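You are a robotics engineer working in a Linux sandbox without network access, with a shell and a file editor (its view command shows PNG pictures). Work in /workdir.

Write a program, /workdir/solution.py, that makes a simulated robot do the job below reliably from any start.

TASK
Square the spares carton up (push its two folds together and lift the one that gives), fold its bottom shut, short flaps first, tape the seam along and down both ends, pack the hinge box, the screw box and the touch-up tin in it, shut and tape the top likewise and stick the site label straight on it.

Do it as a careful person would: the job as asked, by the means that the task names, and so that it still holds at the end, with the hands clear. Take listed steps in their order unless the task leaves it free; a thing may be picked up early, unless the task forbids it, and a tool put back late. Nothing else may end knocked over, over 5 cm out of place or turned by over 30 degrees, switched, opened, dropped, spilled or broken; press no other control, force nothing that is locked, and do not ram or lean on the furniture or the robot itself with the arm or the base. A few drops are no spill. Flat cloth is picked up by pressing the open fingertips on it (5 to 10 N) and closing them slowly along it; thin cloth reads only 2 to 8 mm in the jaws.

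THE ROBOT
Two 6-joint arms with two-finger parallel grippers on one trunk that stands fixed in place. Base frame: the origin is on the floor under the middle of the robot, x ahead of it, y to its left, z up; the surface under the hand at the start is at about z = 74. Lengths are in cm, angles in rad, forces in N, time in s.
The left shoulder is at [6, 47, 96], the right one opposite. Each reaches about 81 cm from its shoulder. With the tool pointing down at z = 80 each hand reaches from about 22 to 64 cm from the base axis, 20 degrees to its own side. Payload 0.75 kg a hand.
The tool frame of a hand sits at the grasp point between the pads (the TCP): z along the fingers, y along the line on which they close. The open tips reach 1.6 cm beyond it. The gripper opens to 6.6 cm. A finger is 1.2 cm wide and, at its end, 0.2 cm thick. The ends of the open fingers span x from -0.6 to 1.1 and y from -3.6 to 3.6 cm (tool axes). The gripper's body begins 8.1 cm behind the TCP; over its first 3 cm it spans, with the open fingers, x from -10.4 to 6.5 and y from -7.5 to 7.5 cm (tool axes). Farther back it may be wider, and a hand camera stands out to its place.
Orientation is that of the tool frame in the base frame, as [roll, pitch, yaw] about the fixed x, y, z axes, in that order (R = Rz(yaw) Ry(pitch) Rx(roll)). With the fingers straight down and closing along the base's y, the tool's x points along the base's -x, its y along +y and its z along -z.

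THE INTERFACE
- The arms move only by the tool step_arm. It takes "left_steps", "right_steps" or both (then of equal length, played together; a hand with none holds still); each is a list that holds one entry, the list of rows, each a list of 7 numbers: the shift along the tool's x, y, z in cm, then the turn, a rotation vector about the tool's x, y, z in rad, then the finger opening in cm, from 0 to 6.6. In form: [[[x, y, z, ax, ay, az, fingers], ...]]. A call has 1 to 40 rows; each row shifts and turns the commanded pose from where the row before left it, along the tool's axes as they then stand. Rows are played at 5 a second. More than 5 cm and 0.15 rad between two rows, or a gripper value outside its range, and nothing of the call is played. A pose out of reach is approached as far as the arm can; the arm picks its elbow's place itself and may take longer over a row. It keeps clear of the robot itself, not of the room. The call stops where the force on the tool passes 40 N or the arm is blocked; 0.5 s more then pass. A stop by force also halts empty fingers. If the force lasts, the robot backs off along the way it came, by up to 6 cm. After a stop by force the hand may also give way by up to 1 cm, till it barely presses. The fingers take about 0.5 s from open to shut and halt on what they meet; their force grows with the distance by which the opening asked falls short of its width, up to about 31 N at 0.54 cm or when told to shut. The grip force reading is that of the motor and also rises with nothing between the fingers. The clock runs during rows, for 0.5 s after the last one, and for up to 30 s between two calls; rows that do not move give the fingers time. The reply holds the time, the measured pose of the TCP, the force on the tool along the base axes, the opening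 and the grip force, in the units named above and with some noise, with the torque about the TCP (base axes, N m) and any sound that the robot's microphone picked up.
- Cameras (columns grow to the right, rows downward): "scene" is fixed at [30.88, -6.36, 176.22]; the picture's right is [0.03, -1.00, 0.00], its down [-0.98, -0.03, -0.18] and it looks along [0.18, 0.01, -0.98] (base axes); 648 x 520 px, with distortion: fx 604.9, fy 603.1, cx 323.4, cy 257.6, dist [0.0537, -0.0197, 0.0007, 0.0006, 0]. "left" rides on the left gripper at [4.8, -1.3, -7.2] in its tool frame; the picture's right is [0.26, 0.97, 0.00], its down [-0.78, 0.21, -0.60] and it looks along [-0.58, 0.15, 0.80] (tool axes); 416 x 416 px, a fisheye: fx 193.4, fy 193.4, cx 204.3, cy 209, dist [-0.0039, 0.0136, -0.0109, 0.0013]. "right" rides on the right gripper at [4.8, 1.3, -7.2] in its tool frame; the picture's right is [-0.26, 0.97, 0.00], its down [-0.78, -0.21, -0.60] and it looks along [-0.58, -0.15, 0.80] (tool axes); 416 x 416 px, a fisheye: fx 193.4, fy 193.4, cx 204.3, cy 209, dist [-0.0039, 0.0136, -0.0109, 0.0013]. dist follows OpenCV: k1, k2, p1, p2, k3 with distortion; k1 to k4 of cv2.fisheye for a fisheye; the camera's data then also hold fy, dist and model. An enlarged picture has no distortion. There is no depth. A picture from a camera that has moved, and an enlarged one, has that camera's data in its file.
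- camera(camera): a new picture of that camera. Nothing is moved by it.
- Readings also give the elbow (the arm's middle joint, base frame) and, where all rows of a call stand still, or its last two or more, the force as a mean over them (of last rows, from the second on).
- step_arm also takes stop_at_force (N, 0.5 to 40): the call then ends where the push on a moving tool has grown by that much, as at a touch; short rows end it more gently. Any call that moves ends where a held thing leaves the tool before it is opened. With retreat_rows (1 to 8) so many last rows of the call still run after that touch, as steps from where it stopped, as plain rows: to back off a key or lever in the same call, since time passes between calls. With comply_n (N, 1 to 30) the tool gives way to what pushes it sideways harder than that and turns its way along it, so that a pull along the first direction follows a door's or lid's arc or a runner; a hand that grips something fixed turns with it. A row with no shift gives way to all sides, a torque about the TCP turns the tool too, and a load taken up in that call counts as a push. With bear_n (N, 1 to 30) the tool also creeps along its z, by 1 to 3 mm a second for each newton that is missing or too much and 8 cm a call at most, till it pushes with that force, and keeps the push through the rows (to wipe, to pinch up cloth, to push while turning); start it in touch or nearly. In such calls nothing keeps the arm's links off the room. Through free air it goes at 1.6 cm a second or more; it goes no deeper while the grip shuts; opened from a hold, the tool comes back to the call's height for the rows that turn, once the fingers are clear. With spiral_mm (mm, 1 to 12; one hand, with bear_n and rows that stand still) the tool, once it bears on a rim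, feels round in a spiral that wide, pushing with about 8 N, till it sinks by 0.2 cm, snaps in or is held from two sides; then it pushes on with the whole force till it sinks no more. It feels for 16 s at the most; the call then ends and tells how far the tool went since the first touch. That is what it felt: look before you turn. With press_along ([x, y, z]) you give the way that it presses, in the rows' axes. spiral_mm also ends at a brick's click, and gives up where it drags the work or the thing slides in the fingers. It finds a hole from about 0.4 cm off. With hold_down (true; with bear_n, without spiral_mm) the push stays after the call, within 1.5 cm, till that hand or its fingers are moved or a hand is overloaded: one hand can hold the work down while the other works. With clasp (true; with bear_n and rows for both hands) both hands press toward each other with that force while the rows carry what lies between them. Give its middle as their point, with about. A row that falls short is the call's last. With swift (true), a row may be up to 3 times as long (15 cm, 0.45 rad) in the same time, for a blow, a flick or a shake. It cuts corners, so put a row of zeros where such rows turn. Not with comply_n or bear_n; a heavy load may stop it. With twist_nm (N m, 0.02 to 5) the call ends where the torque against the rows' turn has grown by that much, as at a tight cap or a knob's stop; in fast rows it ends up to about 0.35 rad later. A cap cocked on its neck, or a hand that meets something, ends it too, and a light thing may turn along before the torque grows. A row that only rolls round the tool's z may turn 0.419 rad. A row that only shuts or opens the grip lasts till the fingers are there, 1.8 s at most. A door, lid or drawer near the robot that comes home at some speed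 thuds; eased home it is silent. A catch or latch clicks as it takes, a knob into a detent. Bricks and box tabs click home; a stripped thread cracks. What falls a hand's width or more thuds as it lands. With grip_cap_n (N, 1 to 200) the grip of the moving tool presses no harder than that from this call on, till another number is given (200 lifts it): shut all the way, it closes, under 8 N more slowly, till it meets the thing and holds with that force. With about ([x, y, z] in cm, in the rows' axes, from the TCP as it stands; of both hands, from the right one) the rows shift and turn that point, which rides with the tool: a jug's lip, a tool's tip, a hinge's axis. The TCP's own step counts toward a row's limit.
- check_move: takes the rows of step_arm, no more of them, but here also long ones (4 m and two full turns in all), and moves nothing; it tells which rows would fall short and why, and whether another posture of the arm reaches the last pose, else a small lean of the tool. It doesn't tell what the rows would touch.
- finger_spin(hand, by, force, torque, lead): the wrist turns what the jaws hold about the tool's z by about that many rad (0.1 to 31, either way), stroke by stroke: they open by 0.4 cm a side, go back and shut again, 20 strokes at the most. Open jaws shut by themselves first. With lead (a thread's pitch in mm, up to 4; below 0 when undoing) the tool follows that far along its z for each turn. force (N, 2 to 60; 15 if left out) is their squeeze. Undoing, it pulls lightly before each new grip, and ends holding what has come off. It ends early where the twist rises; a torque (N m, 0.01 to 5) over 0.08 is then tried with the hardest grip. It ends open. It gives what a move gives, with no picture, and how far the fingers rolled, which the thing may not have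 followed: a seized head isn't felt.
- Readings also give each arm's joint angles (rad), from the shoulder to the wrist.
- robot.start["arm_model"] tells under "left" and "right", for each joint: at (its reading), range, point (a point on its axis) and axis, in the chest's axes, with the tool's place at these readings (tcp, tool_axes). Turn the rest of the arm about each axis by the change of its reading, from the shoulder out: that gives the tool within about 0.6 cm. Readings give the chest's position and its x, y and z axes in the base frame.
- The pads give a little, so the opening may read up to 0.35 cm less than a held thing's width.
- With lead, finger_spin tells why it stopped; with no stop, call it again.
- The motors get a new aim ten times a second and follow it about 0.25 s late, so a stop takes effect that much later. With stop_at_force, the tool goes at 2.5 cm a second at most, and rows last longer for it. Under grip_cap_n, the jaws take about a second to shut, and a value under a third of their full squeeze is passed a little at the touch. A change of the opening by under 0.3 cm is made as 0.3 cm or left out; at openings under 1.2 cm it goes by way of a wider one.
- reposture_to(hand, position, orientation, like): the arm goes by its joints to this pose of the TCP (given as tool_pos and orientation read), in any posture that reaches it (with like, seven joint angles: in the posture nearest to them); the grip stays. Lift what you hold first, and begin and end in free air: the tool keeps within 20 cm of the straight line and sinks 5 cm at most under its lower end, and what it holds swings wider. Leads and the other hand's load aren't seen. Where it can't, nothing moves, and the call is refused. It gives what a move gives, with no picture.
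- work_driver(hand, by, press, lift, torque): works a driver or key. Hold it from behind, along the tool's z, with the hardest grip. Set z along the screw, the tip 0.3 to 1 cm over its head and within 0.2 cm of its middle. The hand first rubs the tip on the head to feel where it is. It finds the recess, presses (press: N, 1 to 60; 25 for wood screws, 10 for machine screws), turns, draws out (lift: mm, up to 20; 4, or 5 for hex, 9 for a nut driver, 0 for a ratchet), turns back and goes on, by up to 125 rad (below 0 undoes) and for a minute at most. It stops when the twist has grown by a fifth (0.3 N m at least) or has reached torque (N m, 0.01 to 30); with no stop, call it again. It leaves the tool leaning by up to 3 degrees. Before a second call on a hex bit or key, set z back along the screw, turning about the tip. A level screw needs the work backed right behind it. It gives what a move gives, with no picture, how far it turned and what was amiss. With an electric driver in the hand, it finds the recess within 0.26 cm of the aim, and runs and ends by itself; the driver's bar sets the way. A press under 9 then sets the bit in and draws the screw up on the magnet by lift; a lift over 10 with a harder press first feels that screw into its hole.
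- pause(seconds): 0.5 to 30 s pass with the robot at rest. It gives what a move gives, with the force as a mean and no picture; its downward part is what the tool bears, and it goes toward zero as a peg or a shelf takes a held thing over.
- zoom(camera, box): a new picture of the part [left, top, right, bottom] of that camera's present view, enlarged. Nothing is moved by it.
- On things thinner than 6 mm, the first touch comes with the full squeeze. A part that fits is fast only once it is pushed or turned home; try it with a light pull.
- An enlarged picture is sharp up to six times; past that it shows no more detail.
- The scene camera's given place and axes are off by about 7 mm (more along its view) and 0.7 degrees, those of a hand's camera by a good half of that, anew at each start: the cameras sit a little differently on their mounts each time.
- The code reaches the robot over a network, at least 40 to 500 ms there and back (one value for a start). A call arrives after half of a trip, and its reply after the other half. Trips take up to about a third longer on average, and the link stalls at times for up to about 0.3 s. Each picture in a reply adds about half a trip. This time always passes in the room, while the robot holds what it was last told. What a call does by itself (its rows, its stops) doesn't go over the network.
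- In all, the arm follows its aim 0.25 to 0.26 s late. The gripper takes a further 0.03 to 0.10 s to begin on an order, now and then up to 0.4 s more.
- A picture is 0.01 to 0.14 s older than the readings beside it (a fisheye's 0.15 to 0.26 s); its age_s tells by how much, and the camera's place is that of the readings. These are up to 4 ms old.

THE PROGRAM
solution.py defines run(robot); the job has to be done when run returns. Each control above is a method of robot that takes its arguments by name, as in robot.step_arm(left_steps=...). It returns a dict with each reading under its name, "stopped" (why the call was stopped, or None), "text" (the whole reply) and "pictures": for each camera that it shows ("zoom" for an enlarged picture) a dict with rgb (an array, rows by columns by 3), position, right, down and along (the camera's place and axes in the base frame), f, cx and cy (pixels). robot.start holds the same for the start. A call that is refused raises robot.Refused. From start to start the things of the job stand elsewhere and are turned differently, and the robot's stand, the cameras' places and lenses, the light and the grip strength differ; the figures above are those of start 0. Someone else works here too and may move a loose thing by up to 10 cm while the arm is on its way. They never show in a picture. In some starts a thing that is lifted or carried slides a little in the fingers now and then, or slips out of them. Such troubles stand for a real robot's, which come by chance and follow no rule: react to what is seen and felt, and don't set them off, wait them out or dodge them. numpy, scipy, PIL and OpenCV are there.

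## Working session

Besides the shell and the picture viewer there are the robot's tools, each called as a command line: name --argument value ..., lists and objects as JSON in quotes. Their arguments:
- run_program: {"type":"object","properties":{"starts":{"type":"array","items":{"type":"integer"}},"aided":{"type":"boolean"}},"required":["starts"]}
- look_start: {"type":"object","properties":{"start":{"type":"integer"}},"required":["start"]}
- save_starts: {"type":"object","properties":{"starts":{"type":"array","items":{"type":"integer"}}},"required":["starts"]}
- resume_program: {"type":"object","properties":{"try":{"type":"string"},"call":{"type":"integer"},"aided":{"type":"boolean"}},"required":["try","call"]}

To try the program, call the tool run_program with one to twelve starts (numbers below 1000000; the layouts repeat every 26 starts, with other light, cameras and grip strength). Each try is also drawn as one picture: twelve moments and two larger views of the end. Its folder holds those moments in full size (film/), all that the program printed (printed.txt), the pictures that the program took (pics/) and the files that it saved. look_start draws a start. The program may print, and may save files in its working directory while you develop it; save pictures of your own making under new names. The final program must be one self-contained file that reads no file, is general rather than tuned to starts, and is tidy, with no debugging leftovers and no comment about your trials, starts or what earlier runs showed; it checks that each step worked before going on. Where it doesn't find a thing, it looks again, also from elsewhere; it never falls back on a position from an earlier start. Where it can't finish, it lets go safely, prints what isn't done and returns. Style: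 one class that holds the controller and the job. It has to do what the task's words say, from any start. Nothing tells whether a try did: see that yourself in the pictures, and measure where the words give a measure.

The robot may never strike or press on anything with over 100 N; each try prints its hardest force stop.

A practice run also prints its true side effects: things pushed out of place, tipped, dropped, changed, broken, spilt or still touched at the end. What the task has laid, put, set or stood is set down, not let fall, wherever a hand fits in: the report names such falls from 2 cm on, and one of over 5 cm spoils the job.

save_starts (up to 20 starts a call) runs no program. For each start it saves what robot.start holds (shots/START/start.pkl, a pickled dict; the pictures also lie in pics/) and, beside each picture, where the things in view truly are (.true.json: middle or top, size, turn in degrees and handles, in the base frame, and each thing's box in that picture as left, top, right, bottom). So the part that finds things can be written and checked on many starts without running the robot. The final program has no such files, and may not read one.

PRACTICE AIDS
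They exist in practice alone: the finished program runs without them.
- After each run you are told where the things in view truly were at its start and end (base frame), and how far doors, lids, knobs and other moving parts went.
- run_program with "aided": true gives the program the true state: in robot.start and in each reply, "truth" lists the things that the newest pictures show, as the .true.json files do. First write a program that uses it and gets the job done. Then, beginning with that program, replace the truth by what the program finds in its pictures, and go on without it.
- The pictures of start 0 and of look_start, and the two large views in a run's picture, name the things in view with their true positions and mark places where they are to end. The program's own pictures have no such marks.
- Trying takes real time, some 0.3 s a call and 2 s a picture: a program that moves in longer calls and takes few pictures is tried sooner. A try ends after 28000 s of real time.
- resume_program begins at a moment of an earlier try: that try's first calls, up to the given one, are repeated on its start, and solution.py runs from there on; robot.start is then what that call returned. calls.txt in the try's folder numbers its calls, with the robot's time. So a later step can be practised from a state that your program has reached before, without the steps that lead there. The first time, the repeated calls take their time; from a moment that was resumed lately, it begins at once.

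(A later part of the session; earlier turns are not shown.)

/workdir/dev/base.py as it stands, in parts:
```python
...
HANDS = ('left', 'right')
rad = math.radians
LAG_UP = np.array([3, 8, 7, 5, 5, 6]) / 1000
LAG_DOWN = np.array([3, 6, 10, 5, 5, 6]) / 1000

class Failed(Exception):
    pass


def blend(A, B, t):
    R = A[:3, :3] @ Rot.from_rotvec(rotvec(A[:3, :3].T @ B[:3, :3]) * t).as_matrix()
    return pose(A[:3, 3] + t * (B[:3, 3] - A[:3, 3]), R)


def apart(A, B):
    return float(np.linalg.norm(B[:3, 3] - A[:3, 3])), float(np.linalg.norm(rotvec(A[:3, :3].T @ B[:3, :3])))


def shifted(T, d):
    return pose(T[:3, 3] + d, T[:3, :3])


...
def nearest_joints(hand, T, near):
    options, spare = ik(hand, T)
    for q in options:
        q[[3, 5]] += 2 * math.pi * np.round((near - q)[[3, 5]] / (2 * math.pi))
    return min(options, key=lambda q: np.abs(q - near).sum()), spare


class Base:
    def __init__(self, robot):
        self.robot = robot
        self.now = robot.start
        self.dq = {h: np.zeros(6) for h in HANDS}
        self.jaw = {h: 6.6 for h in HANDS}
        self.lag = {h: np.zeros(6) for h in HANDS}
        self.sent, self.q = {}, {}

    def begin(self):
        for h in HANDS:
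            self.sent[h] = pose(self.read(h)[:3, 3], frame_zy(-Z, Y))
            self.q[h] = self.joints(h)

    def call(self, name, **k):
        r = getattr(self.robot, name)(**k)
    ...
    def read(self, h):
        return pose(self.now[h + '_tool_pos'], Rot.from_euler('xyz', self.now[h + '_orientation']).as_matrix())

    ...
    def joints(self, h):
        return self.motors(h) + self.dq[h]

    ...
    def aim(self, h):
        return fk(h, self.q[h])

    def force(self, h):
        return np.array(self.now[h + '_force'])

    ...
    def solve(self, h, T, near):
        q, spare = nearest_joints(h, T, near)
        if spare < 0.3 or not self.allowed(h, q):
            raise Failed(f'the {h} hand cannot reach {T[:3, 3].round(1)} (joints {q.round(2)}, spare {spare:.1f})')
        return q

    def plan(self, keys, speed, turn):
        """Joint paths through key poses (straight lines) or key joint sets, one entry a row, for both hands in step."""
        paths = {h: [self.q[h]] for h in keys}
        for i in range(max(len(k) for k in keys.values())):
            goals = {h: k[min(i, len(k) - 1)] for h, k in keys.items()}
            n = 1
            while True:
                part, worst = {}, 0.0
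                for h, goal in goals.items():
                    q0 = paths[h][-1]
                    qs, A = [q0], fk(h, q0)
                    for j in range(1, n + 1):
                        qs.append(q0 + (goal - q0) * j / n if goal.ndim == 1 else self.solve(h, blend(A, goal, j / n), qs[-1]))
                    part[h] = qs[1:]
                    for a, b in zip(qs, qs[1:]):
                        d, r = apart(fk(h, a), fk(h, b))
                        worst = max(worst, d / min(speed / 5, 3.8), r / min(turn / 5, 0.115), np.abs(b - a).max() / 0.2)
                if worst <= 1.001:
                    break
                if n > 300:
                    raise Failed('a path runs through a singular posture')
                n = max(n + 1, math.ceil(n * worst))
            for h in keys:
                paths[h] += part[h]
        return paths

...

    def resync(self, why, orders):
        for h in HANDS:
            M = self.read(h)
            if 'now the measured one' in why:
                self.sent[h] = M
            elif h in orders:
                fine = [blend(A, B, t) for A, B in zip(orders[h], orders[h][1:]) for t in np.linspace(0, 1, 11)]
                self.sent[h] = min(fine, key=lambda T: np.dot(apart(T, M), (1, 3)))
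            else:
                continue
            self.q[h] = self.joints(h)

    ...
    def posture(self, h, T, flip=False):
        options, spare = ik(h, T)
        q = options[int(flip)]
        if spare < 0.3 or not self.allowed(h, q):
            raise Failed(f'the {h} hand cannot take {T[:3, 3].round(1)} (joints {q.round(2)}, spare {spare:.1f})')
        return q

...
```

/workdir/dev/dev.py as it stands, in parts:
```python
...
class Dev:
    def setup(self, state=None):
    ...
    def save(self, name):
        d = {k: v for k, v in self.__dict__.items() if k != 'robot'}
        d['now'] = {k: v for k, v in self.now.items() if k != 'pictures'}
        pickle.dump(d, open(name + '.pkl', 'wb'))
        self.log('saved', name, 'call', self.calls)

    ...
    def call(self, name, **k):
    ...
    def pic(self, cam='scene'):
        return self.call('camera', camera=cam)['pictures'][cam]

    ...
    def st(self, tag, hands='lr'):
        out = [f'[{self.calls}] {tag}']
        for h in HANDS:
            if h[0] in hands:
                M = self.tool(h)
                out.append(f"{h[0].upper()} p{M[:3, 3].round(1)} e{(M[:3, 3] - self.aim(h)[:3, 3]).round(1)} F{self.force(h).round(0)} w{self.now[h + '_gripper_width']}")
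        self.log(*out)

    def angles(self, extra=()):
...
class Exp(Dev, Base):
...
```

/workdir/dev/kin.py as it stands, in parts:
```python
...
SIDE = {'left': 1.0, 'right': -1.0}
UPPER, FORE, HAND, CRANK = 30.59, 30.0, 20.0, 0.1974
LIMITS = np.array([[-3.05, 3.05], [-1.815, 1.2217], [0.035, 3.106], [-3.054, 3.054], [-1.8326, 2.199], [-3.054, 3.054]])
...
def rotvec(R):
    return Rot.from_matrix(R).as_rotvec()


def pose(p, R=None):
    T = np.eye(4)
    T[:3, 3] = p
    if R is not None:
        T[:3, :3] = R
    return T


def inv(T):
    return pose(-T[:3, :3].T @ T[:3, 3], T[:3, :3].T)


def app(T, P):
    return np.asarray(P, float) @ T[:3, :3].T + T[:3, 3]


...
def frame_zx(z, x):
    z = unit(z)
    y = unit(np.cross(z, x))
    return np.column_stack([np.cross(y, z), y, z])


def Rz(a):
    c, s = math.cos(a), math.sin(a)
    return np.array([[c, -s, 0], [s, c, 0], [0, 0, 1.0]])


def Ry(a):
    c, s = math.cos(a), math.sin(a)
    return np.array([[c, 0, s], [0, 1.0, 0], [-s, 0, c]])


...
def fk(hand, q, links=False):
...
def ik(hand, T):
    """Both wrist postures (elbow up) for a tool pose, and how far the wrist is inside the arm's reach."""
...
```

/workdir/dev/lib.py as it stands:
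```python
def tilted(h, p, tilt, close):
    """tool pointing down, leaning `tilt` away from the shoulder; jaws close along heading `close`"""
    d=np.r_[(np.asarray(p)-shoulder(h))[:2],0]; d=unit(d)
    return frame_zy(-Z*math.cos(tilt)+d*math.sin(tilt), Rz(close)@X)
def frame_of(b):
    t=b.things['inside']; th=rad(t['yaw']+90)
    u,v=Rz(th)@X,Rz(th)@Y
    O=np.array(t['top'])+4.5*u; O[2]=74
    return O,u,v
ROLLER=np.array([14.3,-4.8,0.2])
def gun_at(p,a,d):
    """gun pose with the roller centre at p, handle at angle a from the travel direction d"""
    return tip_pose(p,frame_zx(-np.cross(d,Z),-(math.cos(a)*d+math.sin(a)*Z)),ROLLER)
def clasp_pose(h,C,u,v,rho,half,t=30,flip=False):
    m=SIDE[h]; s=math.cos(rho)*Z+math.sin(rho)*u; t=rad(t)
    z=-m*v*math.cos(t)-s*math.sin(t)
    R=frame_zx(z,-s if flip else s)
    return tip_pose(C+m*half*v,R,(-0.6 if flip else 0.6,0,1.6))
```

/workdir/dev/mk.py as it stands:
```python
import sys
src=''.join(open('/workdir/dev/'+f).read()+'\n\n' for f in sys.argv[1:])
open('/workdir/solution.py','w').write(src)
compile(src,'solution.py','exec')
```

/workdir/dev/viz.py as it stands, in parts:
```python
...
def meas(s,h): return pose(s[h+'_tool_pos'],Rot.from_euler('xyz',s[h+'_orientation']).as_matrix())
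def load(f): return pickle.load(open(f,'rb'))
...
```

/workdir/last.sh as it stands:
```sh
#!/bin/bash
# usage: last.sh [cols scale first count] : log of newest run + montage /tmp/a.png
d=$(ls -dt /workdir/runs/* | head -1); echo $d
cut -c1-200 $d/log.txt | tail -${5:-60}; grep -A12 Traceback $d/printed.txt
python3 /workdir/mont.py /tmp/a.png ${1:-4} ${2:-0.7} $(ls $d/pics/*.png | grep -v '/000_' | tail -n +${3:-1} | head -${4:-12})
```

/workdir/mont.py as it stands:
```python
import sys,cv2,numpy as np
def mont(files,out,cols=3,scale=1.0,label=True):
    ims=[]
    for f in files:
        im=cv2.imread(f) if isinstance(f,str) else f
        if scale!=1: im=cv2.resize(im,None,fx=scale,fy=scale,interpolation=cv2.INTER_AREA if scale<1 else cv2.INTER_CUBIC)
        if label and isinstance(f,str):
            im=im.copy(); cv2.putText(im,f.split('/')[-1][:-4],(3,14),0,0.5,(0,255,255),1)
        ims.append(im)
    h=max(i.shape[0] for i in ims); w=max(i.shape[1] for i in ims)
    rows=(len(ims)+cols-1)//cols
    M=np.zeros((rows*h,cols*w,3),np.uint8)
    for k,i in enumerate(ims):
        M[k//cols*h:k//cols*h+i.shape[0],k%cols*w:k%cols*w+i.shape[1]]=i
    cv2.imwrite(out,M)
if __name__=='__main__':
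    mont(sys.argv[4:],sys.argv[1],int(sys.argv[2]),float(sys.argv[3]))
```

resume_program --try "023_start26" --call 61 --aided true

```text
start 26: the program ran to its end; ended at 102 s after 14 calls; force stops 0; side effects: site carton back is still touched; picture: runs/024_start26/film.png
truly, at the start (base frame, cm): spares carton middle [50.0, -11.5, 74.2], turned -90.0 degrees; hinge box middle [45.9, 22.0, 75.8], turned -91.0 degrees; spares carton inside top [45.5, -11.5, 82.8], turned -90.0 degrees; screw box middle [46.3, 9.3, 75.9], turned -115.0 degrees; touch-up tin middle [33.6, 8.6, 76.0], turned -113.0 degrees; site label middle [60.5, 13.0, 81.5], turned -90.0 degrees; spares carton back bottom flap middle [40.6, -28.5, 75.2], turned to 0.0 degrees (shut 90.0, open 0.0); spares carton back wall middle [50.0, -28.5, 75.2], turned to 178.0 degrees (shut 90.0, open 0.0); spares carton front bottom flap middle [40.6, -11.5, 74.2], turned to 0.0 degrees (shut 90.0, open 0.0); spares carton left bottom flap middle [41.0, -8.0, 74.9], turned to 0.0 degrees (shut 90.0, open 0.0); spares carton left wall middle [50.0, -8.0, 74.9], turned to 2.0 degrees (shut 90.0, open 0.0); spares carton back top flap middle [59.4, -28.5, 75.2], turned to 0.0 degrees (shut 90.0, open 0.0); spares carton front top flap middle [59.4, -11.5, 74.2], turned to 0.0 degrees (shut 90.0, open 0.0); spares carton left top flap middle [59.0, -8.0, 74.9], turned to 0.0 degrees (shut 90.0, open 0.0); label feeder middle [63.1, 13.0, 77.7], turned -90.0 degrees; red tape gun middle [50.9, -53.3, 76.9], turned 5.0 degrees
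truly, at the end (base frame, cm): spares carton middle [48.0, -5.2, 74.2], turned -90.0 degrees; hinge box middle [53.9, 36.2, 75.8], turned -90.0 degrees; screw box middle [43.2, 39.1, 75.9], turned -115.0 degrees; site label middle [60.5, 13.0, 81.5], turned -90.0 degrees; spares carton right bottom flap middle [39.1, -18.4, 82.8], turned to -1.5 degrees (shut 90.0, open 0.0); spares carton right wall middle [48.1, -18.2, 82.8], turned to 84.7 degrees (shut 90.0, open 0.0); spares carton left bottom flap middle [39.0, 6.1, 82.8], turned to 0.9 degrees (shut 90.0, open 0.0); spares carton left wall middle [48.0, 6.2, 82.8], turned to 84.7 degrees (shut 90.0, open 0.0); spares carton back bottom flap middle [38.6, -6.8, 91.4], turned to 1.3 degrees (shut 90.0, open 0.0); spares carton back wall middle [48.0, -6.8, 91.5], turned to 95.3 degrees (shut 90.0, open 0.0); spares carton left top flap middle [56.9, 5.8, 82.8], turned to 5.9 degrees (shut 90.0, open 0.0); spares carton right top flap middle [57.1, -18.1, 82.8], turned to -0.0 degrees (shut 90.0, open 0.0); spares carton back top flap middle [57.4, -6.7, 91.6], turned to -1.0 degrees (shut 90.0, open 0.0); spares carton front bottom flap middle [38.6, -5.3, 74.3], turned to 1.7 degrees (shut 90.0, open 0.0); label feeder middle [63.1, 13.0, 77.7], turned -90.0 degrees; spares carton front top flap middle [57.4, -5.2, 74.2], turned to 0.0 degrees (shut 90.0, open 0.0)
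truly, parts that move: spares carton back bottom flap turns from 90 (shut) to 0 (open) degrees: 0 at the start, 0 to 10.2 on the way, 1.3 at the end; spares carton back wall turns from 90 (shut) to 0 (open) degrees: 178 at the start, 45 to 178 on the way, 95.3 at the end; spares carton front bottom flap turns from 90 (shut) to 0 (open) degrees: 0 at the start, 0 to 2.3 on the way, 1.7 at the end; spares carton left bottom flap turns from 90 (shut) to 0 (open) degrees: 0 at the start, 0 to 1.3 on the way, 0.9 at the end; spares carton left wall turns from 90 (shut) to 0 (open) degrees: 2 at the start, 2 to 135 on the way, 84.7 at the end; spares carton back top flap turns from 90 (shut) to 0 (open) degrees: 0 at the start, -13.6 to 0 on the way, -1 at the end; spares carton front top flap turns from 90 (shut) to 0 (open) degrees: 0 at the start, 0 to 0.2 on the way, 0 at the end; spares carton left top flap turns from 90 (shut) to 0 (open) degrees: 0 at the start, 0 to 19.9 on the way, 5.9 at the end
```

```bash
cd /workdir && ./last.sh 3 0.7
```

```text
/workdir/runs/024_start26
[64] beside L p[47.6  5.6 82.8] e[-0.4 -0.2 -0.1] F[-5.  3.  3.] w6.59 R p[ 42.9 -27.3  83. ] e[ 0.1 -0.1  0.1] F[-3. -2.  4.] w6.6
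      bbf=0.0 fbf=0.9 lbf=0.0 rbf=-0.0 btf=-1.3 ftf=0.1 ltf=5.9 rtf=-0.0 bw=103.9 lw=76.1 rw=76.1 | spares carton [45.9, -8.8, 74.2] y-99.0 t0
[66] touch L p[47.8  3.6 82.7] e[ 0.2  0.4 -0.2] F[-4.  5.  3.] w6.59 R p[ 43.4 -25.2  82.8] e[ 0.2 -0.5 -0.1] F[-4. -3.  3.] w6.6
      bbf=0.0 fbf=0.9 lbf=0.0 rbf=-0.0 btf=-1.2 ftf=0.1 ltf=5.9 rtf=-0.0 bw=102.8 lw=77.2 rw=77.2 | spares carton [46.4, -9.1, 74.2] y-96.0 t0
[68] squeezed L p[48.4  3.2 82.5] e[ 1.   1.2 -0.4] F[-4.  8.  3.] w6.59 R p[ 43.9 -24.5  82.6] e[ 0.5 -1.  -0.3] F[-4. -6.  3.] w6.6
      bbf=0.0 fbf=0.9 lbf=0.0 rbf=0.4 btf=-1.2 ftf=0.1 ltf=5.9 rtf=-0.0 bw=98.2 lw=81.8 rw=81.8 | spares carton [46.4, -10.3, 74.9] y-96.0 t4
saved s6 call 69
[70] turned L p[41.8  3.2 94.4] e[ 0.6 -0.7  3.2] F[-1. -0. 19.] w6.44 R p[ 41.6 -22.7  90.9] e[ 0.4 -0.8 -0.3] F[-6. -2.  1.] w6.6
      bbf=-0.0 fbf=2.3 lbf=1.3 rbf=1.2 btf=-1.0 ftf=0.0 ltf=5.9 rtf=-0.0 bw=107.3 lw=72.7 rw=72.7
{'left': array([0.55, 0.72, 1.42, 1.34, 1.25, 1.92]), 'right': array([0.18, 0.55, 1.76, 1.17, 1.47, 1.67])}
saved s7 call 71
[72] down L p[42.2  2.7 94. ] e[ 1.  -1.2  6. ] F[-4. -1. 34.] w6.34 R p[ 42.1 -23.   88.5] e[ 0.9 -1.1  0.5] F[-2. -8. 10.] w6.6
      bbf=10.2 fbf=1.6 lbf=1.3 rbf=-0.7 btf=-1.0 ftf=0.0 ltf=5.9 rtf=-0.0 bw=107.0 lw=73.0 rw=73.0 | spares carton [48.0, -5.3, 74.2] y-90.0 t1
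[74] released L p[42.3  6.2 94.6] e[ 1.1 -1.4  6.6] F[ 8. -6. 31.] w6.31 R p[ 41.3 -25.8  88.3] e[ 0.1 -0.1  0.3] F[ 6.  2. -5.] w6.6
      bbf=1.3 fbf=1.7 lbf=0.9 rbf=-1.5 btf=-1.0 ftf=0.0 ltf=5.9 rtf=-0.0 bw=95.3 lw=84.7 rw=84.7 | spares carton [48.0, -5.2, 74.2] y-90.0 t0
saved s8 call 75
```

View /tmp/a.png

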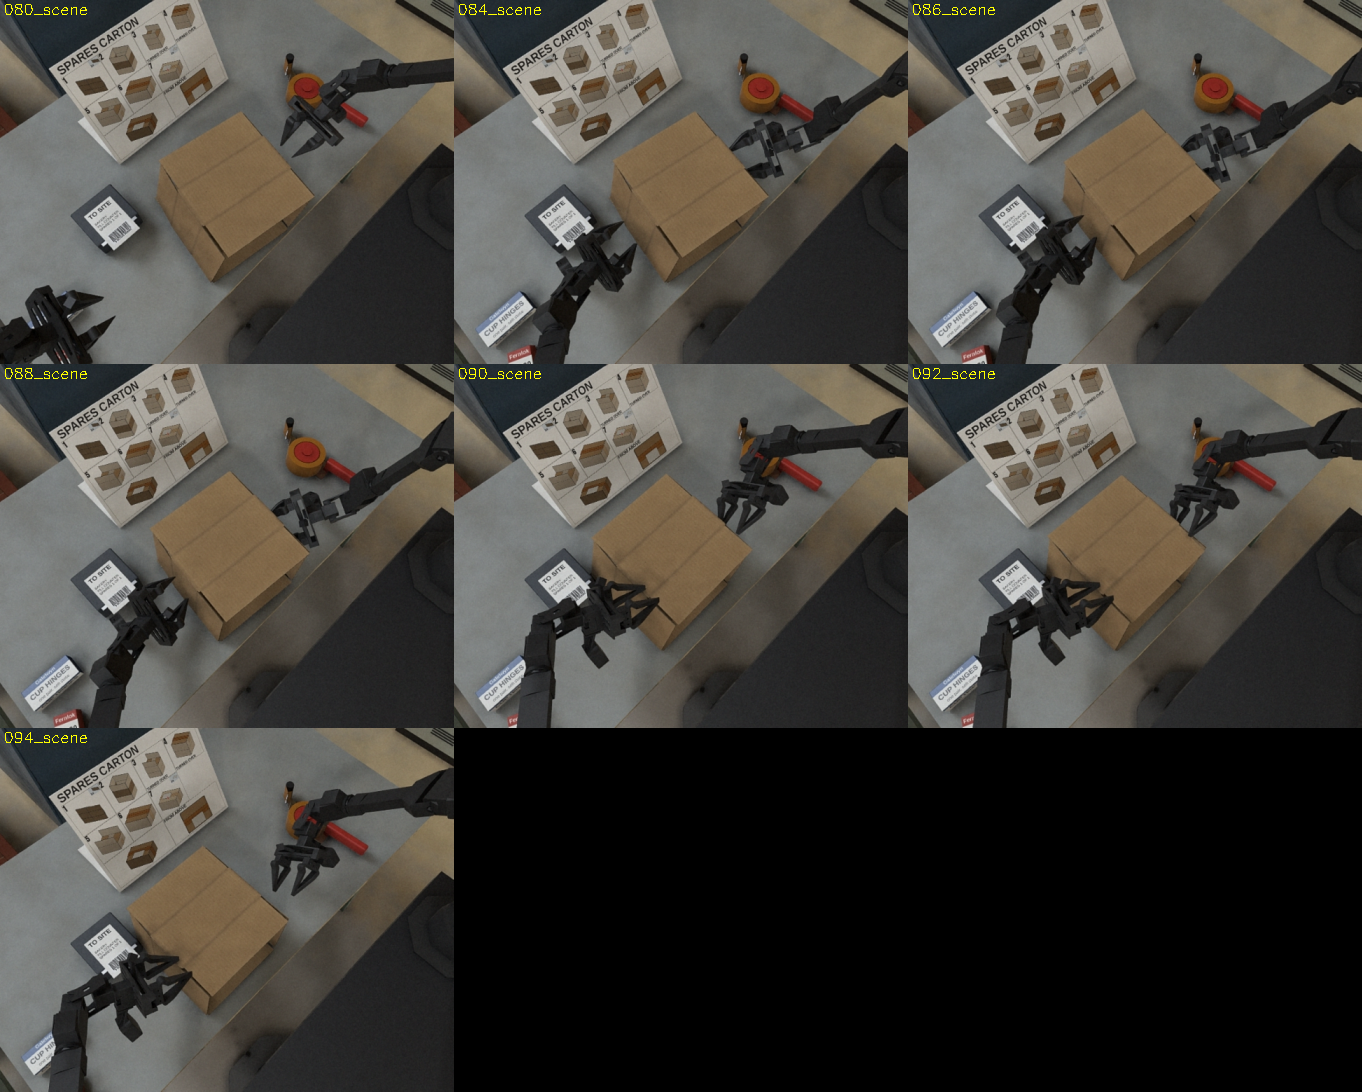

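View /workdir/runs/024_start26/film.png

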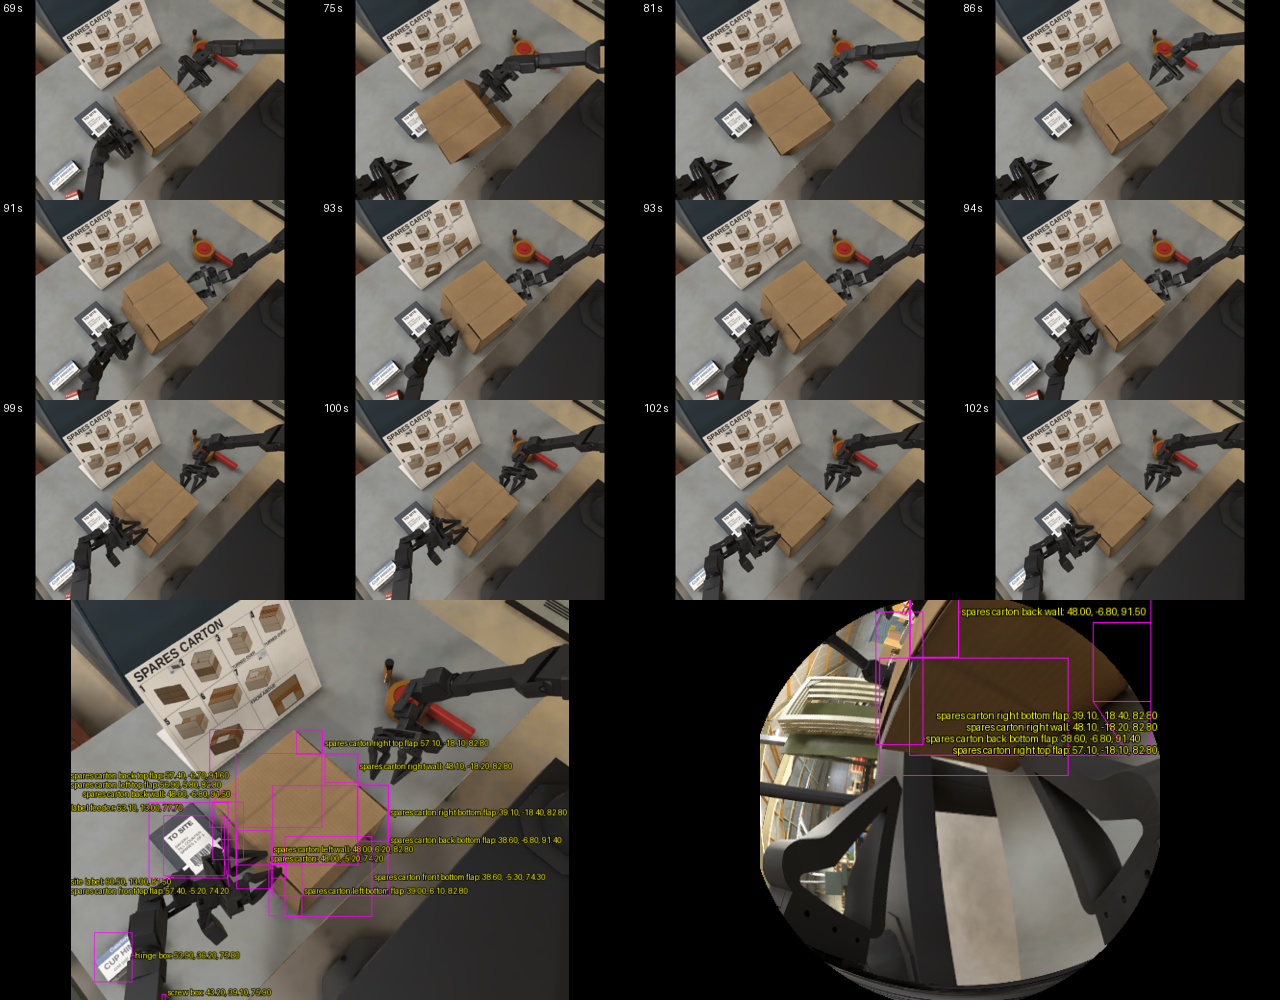

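```bash
cd /workdir && ls runs/024_start26 runs/024_start26/film; tail -16 runs/024_start26/calls.txt | cut -c1-150
```

```text
runs/024_start26:
calls.txt
dump
film
film.png
log.txt
pics
printed.txt
s6.pkl
s7.pkl
s8.pkl
solution.py

runs/024_start26/film:
00_69s.png
01_75s.png
02_81s.png
03_86s.png
04_91s.png
05_93s.png
06_93s.png
07_94s.png
08_99s.png
09_100s.png
10_102s.png
11_102s.png
60 86.0 s camera
61 86.2 s camera
62 87.3 s step_arm
63 90.1 s step_arm
64 91.1 s step_arm
65 91.2 s camera
66 92.6 s step_arm
67 92.7 s camera
68 93.8 s step_arm
69 93.9 s camera
70 98.5 s step_arm
71 98.6 s camera
72 100.1 s step_arm
73 100.2 s camera
74 101.6 s step_arm
75 101.8 s camera
```

```bash
cd /workdir/dev && cat > stiff.py <<'EOF'
from viz import *
exec(open('base.py').read())
def jac(h,q):
    T=fk(h,q); J=np.zeros((6,6))
    for i in range(6):
        d=np.zeros(6); d[i]=1e-5; U=fk(h,q+d)
        J[:3,i]=(U[:3,3]-T[:3,3])/1e-5/100; J[3:,i]=rotvec(U[:3,:3]@T[:3,:3].T)/1e-5
    return J
for f in ['024_start26/s6','024_start26/s7','024_start26/s8','023_start26/s4','014_start26/s2','017_start26/s2','023_start26/s5']:
    s=load(f'../runs/{f}.pkl'); n=s['now']
    for h in HANDS:
        rough=np.delete(n[h+'_joint angles'],2); q=nearest_joints(h,meas(n,h),rough)[0]; c=nearest_joints(h,s['sent'][h],q)[0]
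        tau=jac(h,q).T@np.r_[n[h+'_force'],n[h+'_torque']]
        print(f,h[0],'e',((q-c)*1000).round(0),'tau',tau,'k',(tau/(q-c)).round(0))
EOF
python3 stiff.py
```

```text
024_start26/s6 l e [-28.  -8.  13. -19.  -4.   8.] tau [-1.33 -0.65  1.42 -0.46  0.33 -0.12] k [ 47.  86. 105.  24. -91. -15.]
024_start26/s6 r e [-30.  -9.   7. -22. -13.  21.] tau [-1.17 -0.62  1.24 -0.17  0.22 -0.01] k [ 40.  67. 171.   8. -17.  -1.]
024_start26/s7 l e [  4. -36. -25.  30.  11. -52.] tau [  0.69 -10.95  -6.19   2.93   1.54  -0.62] k [172. 302. 251.  98. 137.  12.]
024_start26/s7 r e [-16.   1.  -0. -14.  -1.  15.] tau [ 0.45 -0.19  1.5  -0.67  0.94  0.05] k [   -29.   -248. -22661.     47.  -1264.      3.]
024_start26/s8 l e [ 10. -51. -49.  78.  22. -66.] tau [ -1.15 -17.1  -11.88   6.18   1.19  -0.85] k [-113.  337.  245.   79.   56.   13.]
024_start26/s8 r e [  3.  27. -20.  -5.   7.  12.] tau [-0.93  1.06 -1.3   0.37 -1.65  0.02] k [-315.   39.   65.  -67. -230.    2.]
023_start26/s4 l e [  8.  26. -21.  -8.   8.  14.] tau [-0.81  0.51 -1.34  0.18 -1.3   0.01] k [-104.   20.   62.  -21. -171.    1.]
023_start26/s4 r e [-33. -29.  12. -10.  40.   0.] tau [-2.39 -8.25  3.29 -0.76  4.48  0.07] k [  71.  289.  285.   73.  112. 1264.]
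014_start26/s2 l e [-34. -15. -14. -10.  29. -14.] tau [-2.96 -6.7  -1.57 -0.57  0.78 -0.07] k [ 87. 453. 113.  59.  26.   5.]
014_start26/s2 r e [-100.   19.  -10.  -46.   -1.  -34.] tau [-6.73  1.07 -0.19 -2.16 -2.66 -0.28] k [  67.   56.   20.   47. 3637.    8.]
017_start26/s2 l e [  1. -29. -12.   2.  27.  -5.] tau [-0.04 -9.5  -3.34  0.19  0.89 -0.05] k [-72. 331. 277.  90.  33.  11.]
017_start26/s2 r e [ -3.  12.   3. -27.  -0.  26.] tau [ 1.57  1.16  2.42 -1.64  0.73  0.17] k [ -468.    94.   937.    62. -3995.     7.]
023_start26/s5 l e [  8.  26. -21.  -8.   8.  14.] tau [-1.22  0.38 -1.75  0.22 -1.57  0.03] k [-156.   15.   82.  -26. -206.    2.]
023_start26/s5 r e [  5.  -2. -16. -21.   5.  21.] tau [-0.18 -0.83 -0.68  0.12 -0.11 -0.05] k [-35. 355.  42.  -6. -22.  -2.]
```

```bash
cd /workdir/dev && python3 - <<'EOF'
s=open('base.py').read()
s=s.replace("""

class Failed(Exception):""","""STIFF = np.array([72.0, 320.0, 260.0, 75.0, 100.0, 12.0])


class Failed(Exception):""")
s=s.replace("""class Base:
""","""def give(hand, q, force):
    \"\"\"How far the joints yield when the fingertips exert this force (tool axes).\"\"\"
    if not force.any():
        return np.zeros(6)
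    T = fk(hand, q)
    tip = app(T, [0, 0, 1.6])
    lever = np.array([app(fk(hand, q + d), [0, 0, 1.6]) - tip for d in np.eye(6) * 1e-4]) * 100
    return lever @ (T[:3, :3] @ force) / STIFF


class Base:
""")
s=s.replace("""        self.sent, self.q = {}, {}
""","""        self.push = {h: np.zeros(3) for h in HANDS}
        self.sent, self.q = {}, {}
""")
old=s[s.index("    def plan("):s.index("    def resync(")]
new='''    def plan(self, keys, pushes, speed, turn):
        """Joint paths through key poses (straight lines) or key joint sets, one entry a row, for both hands in step."""
        paths = {h: [np.r_[self.q[h], self.push[h]]] for h in keys}
        for i in range(max(len(k) for k in keys.values())):
            goals = {h: k[min(i, len(k) - 1)] for h, k in keys.items()}
            n = 1
            while True:
                part, worst = {}, 0.0
                for h, goal in goals.items():
                    q0, f0 = paths[h][-1][:6], paths[h][-1][6:]
                    qs, A = [q0], fk(h, q0)
                    for j in range(1, n + 1):
                        qs.append(q0 + (goal - q0) * j / n if goal.ndim == 1 else self.solve(h, blend(A, goal, j / n), qs[-1]))
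                    f1 = fk(h, qs[-1])[:3, :3].T @ pushes[h][min(i, len(pushes[h]) - 1)] if h in pushes else f0
                    part[h] = [np.r_[qs[j], f0 + (f1 - f0) * j / n] for j in range(1, n + 1)]
                    worst = max(worst, np.linalg.norm(f1 - f0) / n / 2.5)
                    for a, b in zip(qs, qs[1:]):
                        d, r = apart(fk(h, a), fk(h, b))
                        worst = max(worst, d / min(speed / 5, 3.8), r / min(turn / 5, 0.115), np.abs(b - a).max() / 0.2)
                if worst <= 1.001:
                    break
                if n > 300:
                    raise Failed('a path runs through a singular posture')
                n = max(n + 1, math.ceil(n * worst))
            for h in keys:
                paths[h] += part[h]
        return paths

    def order(self, h, row, step):
        """The pose to ask for so that the arm comes to rest at the row's true joint angles with the row's push."""
        q = row[:6]
        self.lag[h] = np.clip(self.lag[h] + step[:6] / 0.003, -1, 1)
        down = LAG_DOWN.copy()
        down[1] += 0.028 * max(0.0, math.sin(q[1] + CRANK + 0.1))
        return fk(h, q - self.dq[h] + give(h, q, row[6:]) + self.lag[h] * np.where(self.lag[h] > 0, LAG_UP, down))

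    def move(self, left=None, right=None, speed=18.0, turn=0.6, jaws=None, wait=0, push=None, **opts):
        keys = {h: ([k] if isinstance(k, np.ndarray) else list(k)) for h, k in zip(HANDS, (left, right)) if k is not None}
        pushes = {h: np.atleast_2d(f).astype(float) for h, f in (push or {}).items()}
        for h in [*(jaws or {}), *pushes]:
            keys.setdefault(h, [self.q[h]])
        paths = self.plan(keys, pushes, speed, turn)
        self.jaw.update(jaws or {})
        for p in paths.values():
            p += [p[-1]] * wait
        total = len(next(iter(paths.values()))) - 1
        for first in range(0, total, 40):
            last = min(total, first + 40)
            args, orders = {}, {}
            for h, p in paths.items():
                orders[h] = [self.sent[h]] + [self.order(h, p[i + 1], p[i + 1] - p[i]) for i in range(first, last)]
                rows = []
                for i in range(1, len(orders[h])):
                    d, r = apart(orders[h][i - 1], orders[h][i])
                    orders[h][i] = blend(orders[h][i - 1], orders[h][i], 1 / max(1, d / 4.95, r / 0.149))
                    D = inv(orders[h][i - 1]) @ orders[h][i]
                    rows.append([*map(float, D[:3, 3]), *map(float, rotvec(D[:3, :3])), float(self.jaw[h])])
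                args[h + '_steps'] = [rows]
            r = self.call('step_arm', **args, **opts)
            if r['stopped']:
                self.resync(r['stopped'], orders)
                return r['stopped']
            for h, p in paths.items():
                self.sent[h], self.q[h], self.push[h] = orders[h][-1], p[last][:6], p[last][6:]
        return None

'''
s=s.replace(old,new)
s=s.replace("""            self.q[h] = self.joints(h)

    def goto""","""            self.q[h], self.push[h] = self.joints(h), np.zeros(3)

    def goto""")
open('base.py','w').write(s)
EOF
cat > e16.py <<'EOF'
def run(robot):
    b=Exp(robot).setup('/workdir/runs/023_start26/s5.pkl')
    O,u,v=frame_of(b); O=np.array([45.9,-8.8,74])
    def look(tag,cam='scene'): b.st(tag); b.pic(cam); b.angles()
    C=O+8.7*Z-2*v
    both=lambda C,rho,half,u=u,v=v:{h:clasp_pose(h,C,u,v,rad(rho),half) for h in HANDS}
    def path(*ks): return {h:[k[h] for k in ks] for h in HANDS}
    b.move(right=shifted(b.aim('right'),-3*v+3*Z))
    k=both(C+6*Z,-45,18)
    b.move(**{h:b.posture(h,k[h]) for h in HANDS},jaws={h:6.6 for h in HANDS})
    b.move(**both(C,-45,15))
    b.move(**both(C,-45,12.4),speed=4)
    b.move(push={h:-SIDE[h]*v*10 for h in HANDS}); look('squeezed')
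    b.save('s6')
    C2=np.array([41,-9,74.])
    b.move(**both(C+7*Z,-45,12.4),speed=10); look('lifted')
    b.move(**both(C2+18*Z,-20,12.4,X,Y),speed=10); look('turned')
    b.move(**path(both(C2+18*Z,15,12.4,X,Y),both(C2+17*Z,45,12.4,X,Y)),speed=10); look('turned')
    b.save('s7')
    b.move(**both(C2+14.0*Z,45,12.4,X,Y),speed=5); look('down')
    b.move(push={h:0*v for h in HANDS})
    b.move(**both(C2+14*Z,45,16,X,Y),speed=5); look('released')
    b.save('s8')
EOF
python3 mk.py kin.py base.py dev.py lib.py e16.py
```

```text
(no output)
```

resume_program --try "023_start26" --call 61 --aided true

```text
start 26: the program ran to its end; ended at 105 s after 17 calls; force stops 0; side effects: none; picture: runs/025_start26/film.png
truly, at the start (base frame, cm): spares carton middle [50.0, -11.5, 74.2], turned -90.0 degrees; hinge box middle [45.9, 22.0, 75.8], turned -91.0 degrees; spares carton inside top [45.5, -11.5, 82.8], turned -90.0 degrees; screw box middle [46.3, 9.3, 75.9], turned -115.0 degrees; touch-up tin middle [33.6, 8.6, 76.0], turned -113.0 degrees; site label middle [60.5, 13.0, 81.5], turned -90.0 degrees; spares carton back bottom flap middle [40.6, -28.5, 75.2], turned to 0.0 degrees (shut 90.0, open 0.0); spares carton back wall middle [50.0, -28.5, 75.2], turned to 178.0 degrees (shut 90.0, open 0.0); spares carton front bottom flap middle [40.6, -11.5, 74.2], turned to 0.0 degrees (shut 90.0, open 0.0); spares carton left bottom flap middle [41.0, -8.0, 74.9], turned to 0.0 degrees (shut 90.0, open 0.0); spares carton left wall middle [50.0, -8.0, 74.9], turned to 2.0 degrees (shut 90.0, open 0.0); spares carton back top flap middle [59.4, -28.5, 75.2], turned to 0.0 degrees (shut 90.0, open 0.0); spares carton front top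 flap middle [59.4, -11.5, 74.2], turned to 0.0 degrees (shut 90.0, open 0.0); spares carton left top flap middle [59.0, -8.0, 74.9], turned to 0.0 degrees (shut 90.0, open 0.0); label feeder middle [63.1, 13.0, 77.7], turned -90.0 degrees; red tape gun middle [50.9, -53.3, 76.9], turned 5.0 degrees
truly, at the end (base frame, cm): spares carton middle [43.4, -1.0, 74.2], turned -106.0 degrees; hinge box middle [53.9, 36.2, 75.8], turned -90.0 degrees; spares carton inside top [39.1, 0.2, 82.9], turned -106.0 degrees; screw box middle [43.2, 39.1, 75.9], turned -115.0 degrees; touch-up tin middle [35.2, 39.1, 76.0], turned -115.0 degrees; site label middle [60.5, 13.0, 81.5], turned -90.0 degrees; spares carton left bottom flap middle [36.8, 8.1, 81.2], turned to 0.9 degrees (shut 90.0, open 0.0); spares carton left wall middle [45.4, 5.7, 81.2], turned to 52.4 degrees (shut 90.0, open 0.0); spares carton right top flap middle [47.2, -20.1, 81.1], turned to 1.1 degrees (shut 90.0, open 0.0); spares carton right wall middle [38.5, -17.7, 81.0], turned to 52.4 degrees (shut 90.0, open 0.0); spares carton left top flap middle [53.9, 2.9, 81.1], turned to 3.9 degrees (shut 90.0, open 0.0); spares carton back top flap middle [49.5, -13.6, 88.2], turned to -1.0 degrees (shut 90.0, open 0.0); spares carton back wall middle [40.5, -11.0, 88.0], turned to 127.6 degrees (shut 90.0, open 0.0); spares carton front bottom flap middle [34.4, 1.6, 74.2], turned to 0.4 degrees (shut 90.0, open 0.0); spares carton right bottom flap middle [29.9, -15.0, 81.0], turned to 1.0 degrees (shut 90.0, open 0.0); spares carton back bottom flap middle [31.5, -8.3, 88.0], turned to 0.1 degrees (shut 90.0, open 0.0)
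truly, parts that move: spares carton back bottom flap turns from 90 (shut) to 0 (open) degrees: 0 at the start, 0 to 0.1 on the way, 0.1 at the end; spares carton back wall turns from 90 (shut) to 0 (open) degrees: 178 at the start, 102.8 to 178 on the way, 127.6 at the end; spares carton front bottom flap turns from 90 (shut) to 0 (open) degrees: 0 at the start, 0 to 0.9 on the way, 0.4 at the end; spares carton left bottom flap turns from 90 (shut) to 0 (open) degrees: 0 at the start, 0 to 2.7 on the way, 0.9 at the end; spares carton left wall turns from 90 (shut) to 0 (open) degrees: 2 at the start, 2 to 77.2 on the way, 52.4 at the end; spares carton back top flap turns from 90 (shut) to 0 (open) degrees: 0 at the start, -1.3 to 0 on the way, -1 at the end; spares carton front top flap turns from 90 (shut) to 0 (open) degrees: 0 at the start, -1.6 to 0.1 on the way, -1.4 at the end; spares carton left top flap turns from 90 (shut) to 0 (open) degrees: 0 at the start, 0 to 5.9 on the way, 3.9 at the end
```

```bash
cd /workdir && ./last.sh 3 0.7 2
```

```text
/workdir/runs/025_start26
[66] squeezed L p[44.5  0.4 82.8] e[-3.1 -2.8 -0.1] F[-4.  4.  2.] w6.59 R p[ 42.5 -23.2  82.9] e[-0.7  1.4  0. ] F[-3. -3.  3.] w6.6
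      bbf=0.0 fbf=0.9 lbf=0.0 rbf=-0.0 ftf=-1.6 ltf=5.1 rtf=-0.0 bw=131.0 lw=49.0 rw=49.0 | spares carton [47.9, -10.1, 79.1] y-86.0 t24 | inside [43.2, -6.9, 87.0] y-86.0 tNone
saved s6 call 67
[68] lifted L p[44.4  0.3 90.3] e[-3.2 -2.9  0.4] F[ 6. -4. -4.] w6.59 R p[ 42.3 -23.1  90.1] e[-0.9  1.6  0.2] F[ 3.  0. -4.] w6.6
      bbf=0.0 fbf=0.9 lbf=0.0 rbf=-0.0 ftf=-1.4 ltf=5.1 rtf=-0.0 bw=128.3 lw=51.7 rw=51.7 | spares carton [48.2, -8.5, 79.3] y-85.0 t25 | inside [43.4, -5.2, 87.1] y-85.0 tNone
[70] turned L p[39.   3.5 92.6] e[-1.9 -1.6  0.4] F[ 4. -4. -3.] w6.59 R p[ 39.9 -21.7  92.4] e[-1.   1.4  0.2] F[-2. -2. -3.] w6.6
      bbf=0.0 fbf=0.8 lbf=2.7 rbf=0.2 btf=-1.2 ltf=5.1 rtf=-0.0 bw=117.0 lw=63.0 rw=63.0 | spares carton [47.4, -5.4, 77.6] y-85.0 t16 | inside [42.8, -3.4, 85.9] y-85.0 tNone
[72] turned L p[39.4  3.2 91.8] e[-1.8 -1.9  0.6] F[-5.  4.  3.] w6.56 R p[ 40.2 -21.6  91.2] e[-1.   1.5 -0. ] F[-6. -2. -0.] w6.6
      bbf=0.0 fbf=0.6 lbf=1.1 rbf=1.4 btf=-1.1 ltf=3.7 rtf=-0.0 bw=142.9 lw=37.1 rw=37.1 | spares carton [43.7, -0.8, 77.8] y-105.0 t18 | inside [40.1, 3.0, 86.1] y-105.0 tNone
saved s7 call 73
[74] down L p[39.5  3.  89.2] e[-1.7 -2.1  1. ] F[2. 0. 4.] w6.54 R p[ 40.7 -22.1  88.3] e[-0.5  1.   0.1] F[-1. -3.  1.] w6.6
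      bbf=0.0 fbf=0.5 lbf=0.9 rbf=1.2 btf=-1.1 ltf=3.9 rtf=1.5 bw=149.5 lw=30.5 rw=30.5 | spares carton [43.5, -0.3, 77.6] y-107.0 t16 | inside [39.8, 3.3, 85.9] y-107.0 tNone
[77] released L p[41.1  8.7 88.4] e[-0.1 -0.   0.2] F[ 7. -4. -5.] w6.59 R p[ 41.3 -26.9  88.5] e[ 0.1 -0.2  0.3] F[ 6. -1. -4.] w6.6
      bbf=0.1 fbf=0.4 lbf=0.9 rbf=1.0 btf=-1.0 ltf=3.9 rtf=1.1 bw=127.6 lw=52.4 rw=52.4 | spares carton [43.4, -1.0, 74.2] y-106.0 t0 | inside [39.1, 0.2, 82.9] y-106.0 tNone
saved s8 call 78
```

View /tmp/a.png

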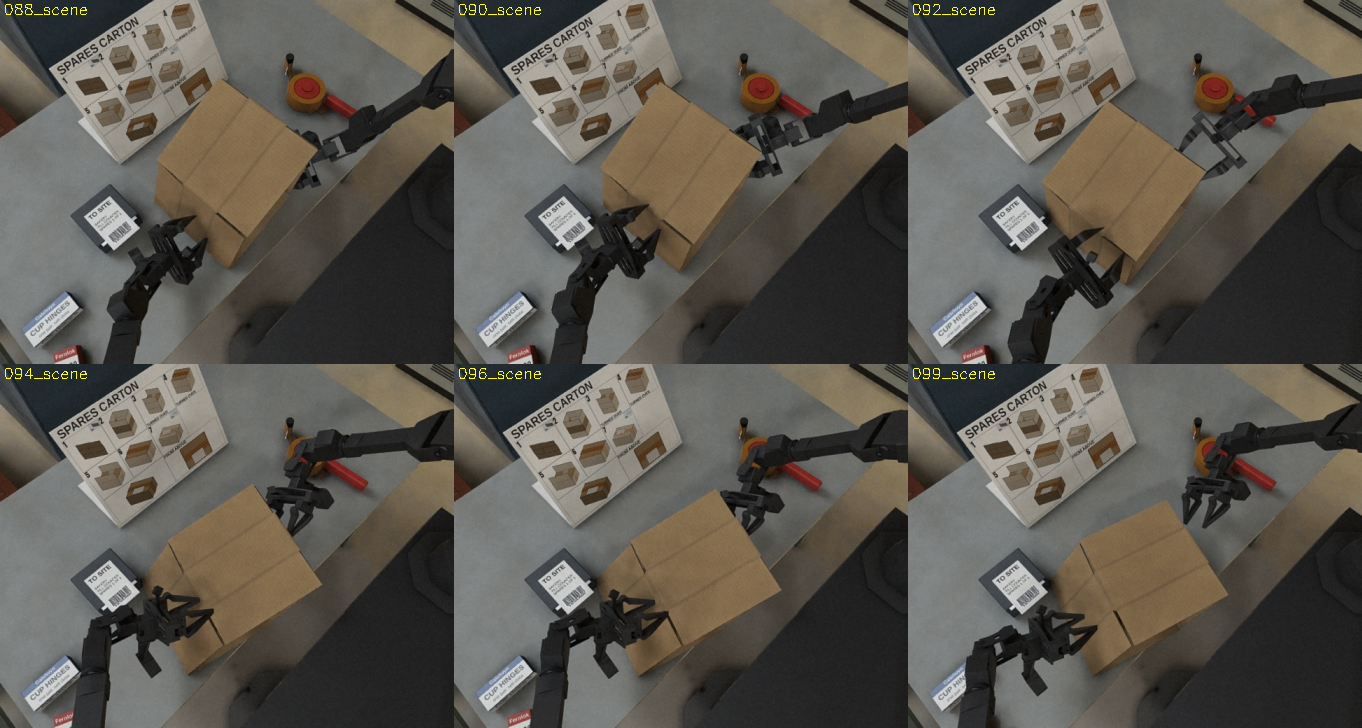

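```bash
cd /workdir
cd dev && cat >> lib.py <<'EOF'
def flap_grip(h,C,p,w,g,s=6.0,end=-1):
    """hand pose pinching a short flap; C = carton frame (x=u,y=v,z=w, origin in the middle); g = flap angle inward"""
    m=SIDE[h]; g=rad(g); p=rad(p)
    out=end*X*math.cos(g)-m*Y*math.sin(g); n=m*Y*math.cos(g)+end*X*math.sin(g)
    P=end*4.7*X+m*12*Y+s*out+0.2*n+w*Z
    return C@pose(P,frame_zx(-out*math.cos(p)-Z*math.sin(p),-Z))
EOF
cat > t1.py <<'EOF'
from viz import *
exec(open('base.py').read()); exec(open('lib.py').read())
def margin(h,T,near=None):
    qs,sp=ik(h,T); q=qs[0] if near is None else nearest_joints(h,T,near)[0]
    return q,sp,min((q-LIMITS[:,0]).min(),(LIMITS[:,1]-q).min())
for p,w,g in [(30,-3,0),(30,-3,-20),(30,-3,-40),(40,-3,-30),(20,-2,-20),(45,-3,-45)]:
  for xc,yc,yaw in [(43,0,0),(43,-8,0),(40,-8,0),(43,-8,25)]:
    out=[]
    for h in HANDS:
        q=None; sp=[];mg=[];j5=[]
        for th in np.linspace(0,90,10):
            C=pose([xc,yc,74+13.7*math.sin(rad(th))+8.9*math.cos(rad(th))+(2 if th else 0)],Rz(rad(yaw))@Ry(rad(th)))
            q,s,m=margin(h,flap_grip(h,C,p,w,g),q); sp.append(s);mg.append(m);j5.append(abs(q[4]))
        out.append(f'{h[0]} spare {min(sp):5.1f} lim {min(mg):.2f} j5min {min(j5):.2f}')
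    print(p,w,g,(xc,yc,yaw),*out)
EOF
python3 t1.py
```

```text
30 -3 0 (43, 0, 0) l spare   0.4 lim -0.01 j5min 0.87 r spare   0.4 lim -0.01 j5min 0.87
30 -3 0 (43, -8, 0) l spare  -4.5 lim -0.05 j5min 0.98 r spare   4.7 lim 0.19 j5min 0.76
30 -3 0 (40, -8, 0) l spare  -2.5 lim -0.04 j5min 1.02 r spare   7.0 lim 0.20 j5min 0.81
30 -3 0 (43, -8, 25) l spare   0.5 lim 0.11 j5min 1.54 r spare  -0.9 lim -0.25 j5min 0.22
30 -3 -20 (43, 0, 0) l spare   5.2 lim 0.19 j5min 0.43 r spare   5.2 lim 0.19 j5min 0.43
30 -3 -20 (43, -8, 0) l spare   0.9 lim 0.28 j5min 0.54 r spare   8.6 lim -0.03 j5min 0.31
30 -3 -20 (40, -8, 0) l spare   3.1 lim 0.41 j5min 0.59 r spare  11.1 lim -0.05 j5min 0.38
30 -3 -20 (43, -8, 25) l spare   8.0 lim 0.36 j5min 1.06 r spare   0.1 lim -0.17 j5min 0.33
30 -3 -40 (43, 0, 0) l spare   9.7 lim -0.90 j5min 0.09 r spare   9.7 lim -0.90 j5min 0.09
30 -3 -40 (43, -8, 0) l spare   6.1 lim -0.40 j5min 0.07 r spare  12.2 lim -3.22 j5min 0.24
30 -3 -40 (40, -8, 0) l spare   8.5 lim -0.45 j5min 0.13 r spare  15.0 lim -2.58 j5min 0.19
30 -3 -40 (43, -8, 25) l spare  15.5 lim 0.52 j5min 0.57 r spare   0.9 lim -0.06 j5min 0.75
40 -3 -30 (43, 0, 0) l spare   5.3 lim 0.22 j5min 0.25 r spare   5.3 lim 0.22 j5min 0.25
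40 -3 -30 (43, -8, 0) l spare   1.3 lim 0.26 j5min 0.33 r spare   8.3 lim -0.27 j5min 0.18
40 -3 -30 (40, -8, 0) l spare   3.7 lim 0.37 j5min 0.38 r spare  10.9 lim -0.53 j5min 0.23
40 -3 -30 (43, -8, 25) l spare  10.5 lim 0.51 j5min 0.83 r spare  -1.7 lim -0.33 j5min 0.46
20 -2 -20 (43, 0, 0) l spare   6.6 lim 0.08 j5min 0.46 r spare   6.6 lim 0.08 j5min 0.46
20 -2 -20 (43, -8, 0) l spare   2.3 lim 0.30 j5min 0.58 r spare  10.0 lim -2.92 j5min 0.34
20 -2 -20 (40, -8, 0) l spare   4.4 lim 0.30 j5min 0.62 r spare  12.5 lim -2.90 j5min 0.41
20 -2 -20 (43, -8, 25) l spare   8.6 lim 0.30 j5min 1.10 r spare   1.6 lim -0.08 j5min 0.38
45 -3 -45 (43, 0, 0) l spare   6.7 lim -0.19 j5min 0.09 r spare   6.7 lim -0.19 j5min 0.09
45 -3 -45 (43, -8, 0) l spare   3.2 lim -0.41 j5min 0.10 r spare   9.3 lim 0.00 j5min 0.23
45 -3 -45 (40, -8, 0) l spare   5.7 lim -1.03 j5min 0.09 r spare  12.1 lim -0.05 j5min 0.20
45 -3 -45 (43, -8, 25) l spare  14.3 lim 0.64 j5min 0.52 r spare  -2.2 lim -0.37 j5min 0.64
```

```bash
cd /workdir/dev && cat >> lib.py <<'EOF'
def wall_frame(h,O,u,v,phi):
    f=rad(phi); up=-math.cos(f)*v+math.sin(f)*Z; n=np.cross(up,u)
    return pose(O+SIDE[h]*12*(v-n)+0.4*Z+8.5*up,np.column_stack([u,n,up]))
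EOF
cat > e17.py <<'EOF'
def run(robot):
    b=Exp(robot).setup('/workdir/runs/023_start26/s5.pkl')
    O,u,v=frame_of(b); O=np.array([45.9,-8.8,74])
    def look(tag,cam='scene'): b.st(tag); b.pic(cam); b.angles()
    W={h:wall_frame(h,O,u,v,76) for h in HANDS}
    G={h:flap_grip(h,W[h],30,-2.5,0) for h in HANDS}
    b.move(right=shifted(b.aim('right'),-3*v+8*Z))
    back=lambda T,d:T@pose([0,0,-d])
    b.move(right=shifted(b.aim('right'),-14*X))
    b.move(**{h:b.posture(h,shifted(back(G[h],6),SIDE[h]*6*v+12*Z)) for h in HANDS},jaws={h:3.5 for h in HANDS})
    b.move(**{h:back(G[h],6) for h in HANDS}); look('before','left'); b.pic('right')
    b.move(**G,speed=6)
    b.move(jaws={h:0 for h in HANDS},wait=3); look('pinched')
    b.save('s6')
    def at(x,y,z,th,g,yaw=0): return {h:flap_grip(h,pose([x,y,z],Rz(rad(yaw))@Ry(rad(th))),30,-2.5,g) for h in HANDS}
    def path(*ks): return {h:[k[h] for k in ks] for h in HANDS}
    b.move(**at(45,-7,86,0,-10,-5),speed=5); look('lifted')
    b.move(**path(*[at(42,-3,76+13.7*math.sin(rad(t))+8.9*math.cos(rad(t)),t,-20) for t in (15,30,45)]),speed=10); look('45')
    b.move(**path(*[at(42,-3,76+13.7*math.sin(rad(t))+8.9*math.cos(rad(t)),t,-20) for t in (60,75,90)]),speed=10); look('90')
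    b.move(**at(42,-3,87.8,90,-20),speed=4); look('down')
    b.save('s7')
    b.move(jaws={h:3.0 for h in HANDS},wait=3); look('open')
    b.save('s8')
EOF
python3 mk.py kin.py base.py dev.py lib.py e17.py
```

```text
(no output)
```

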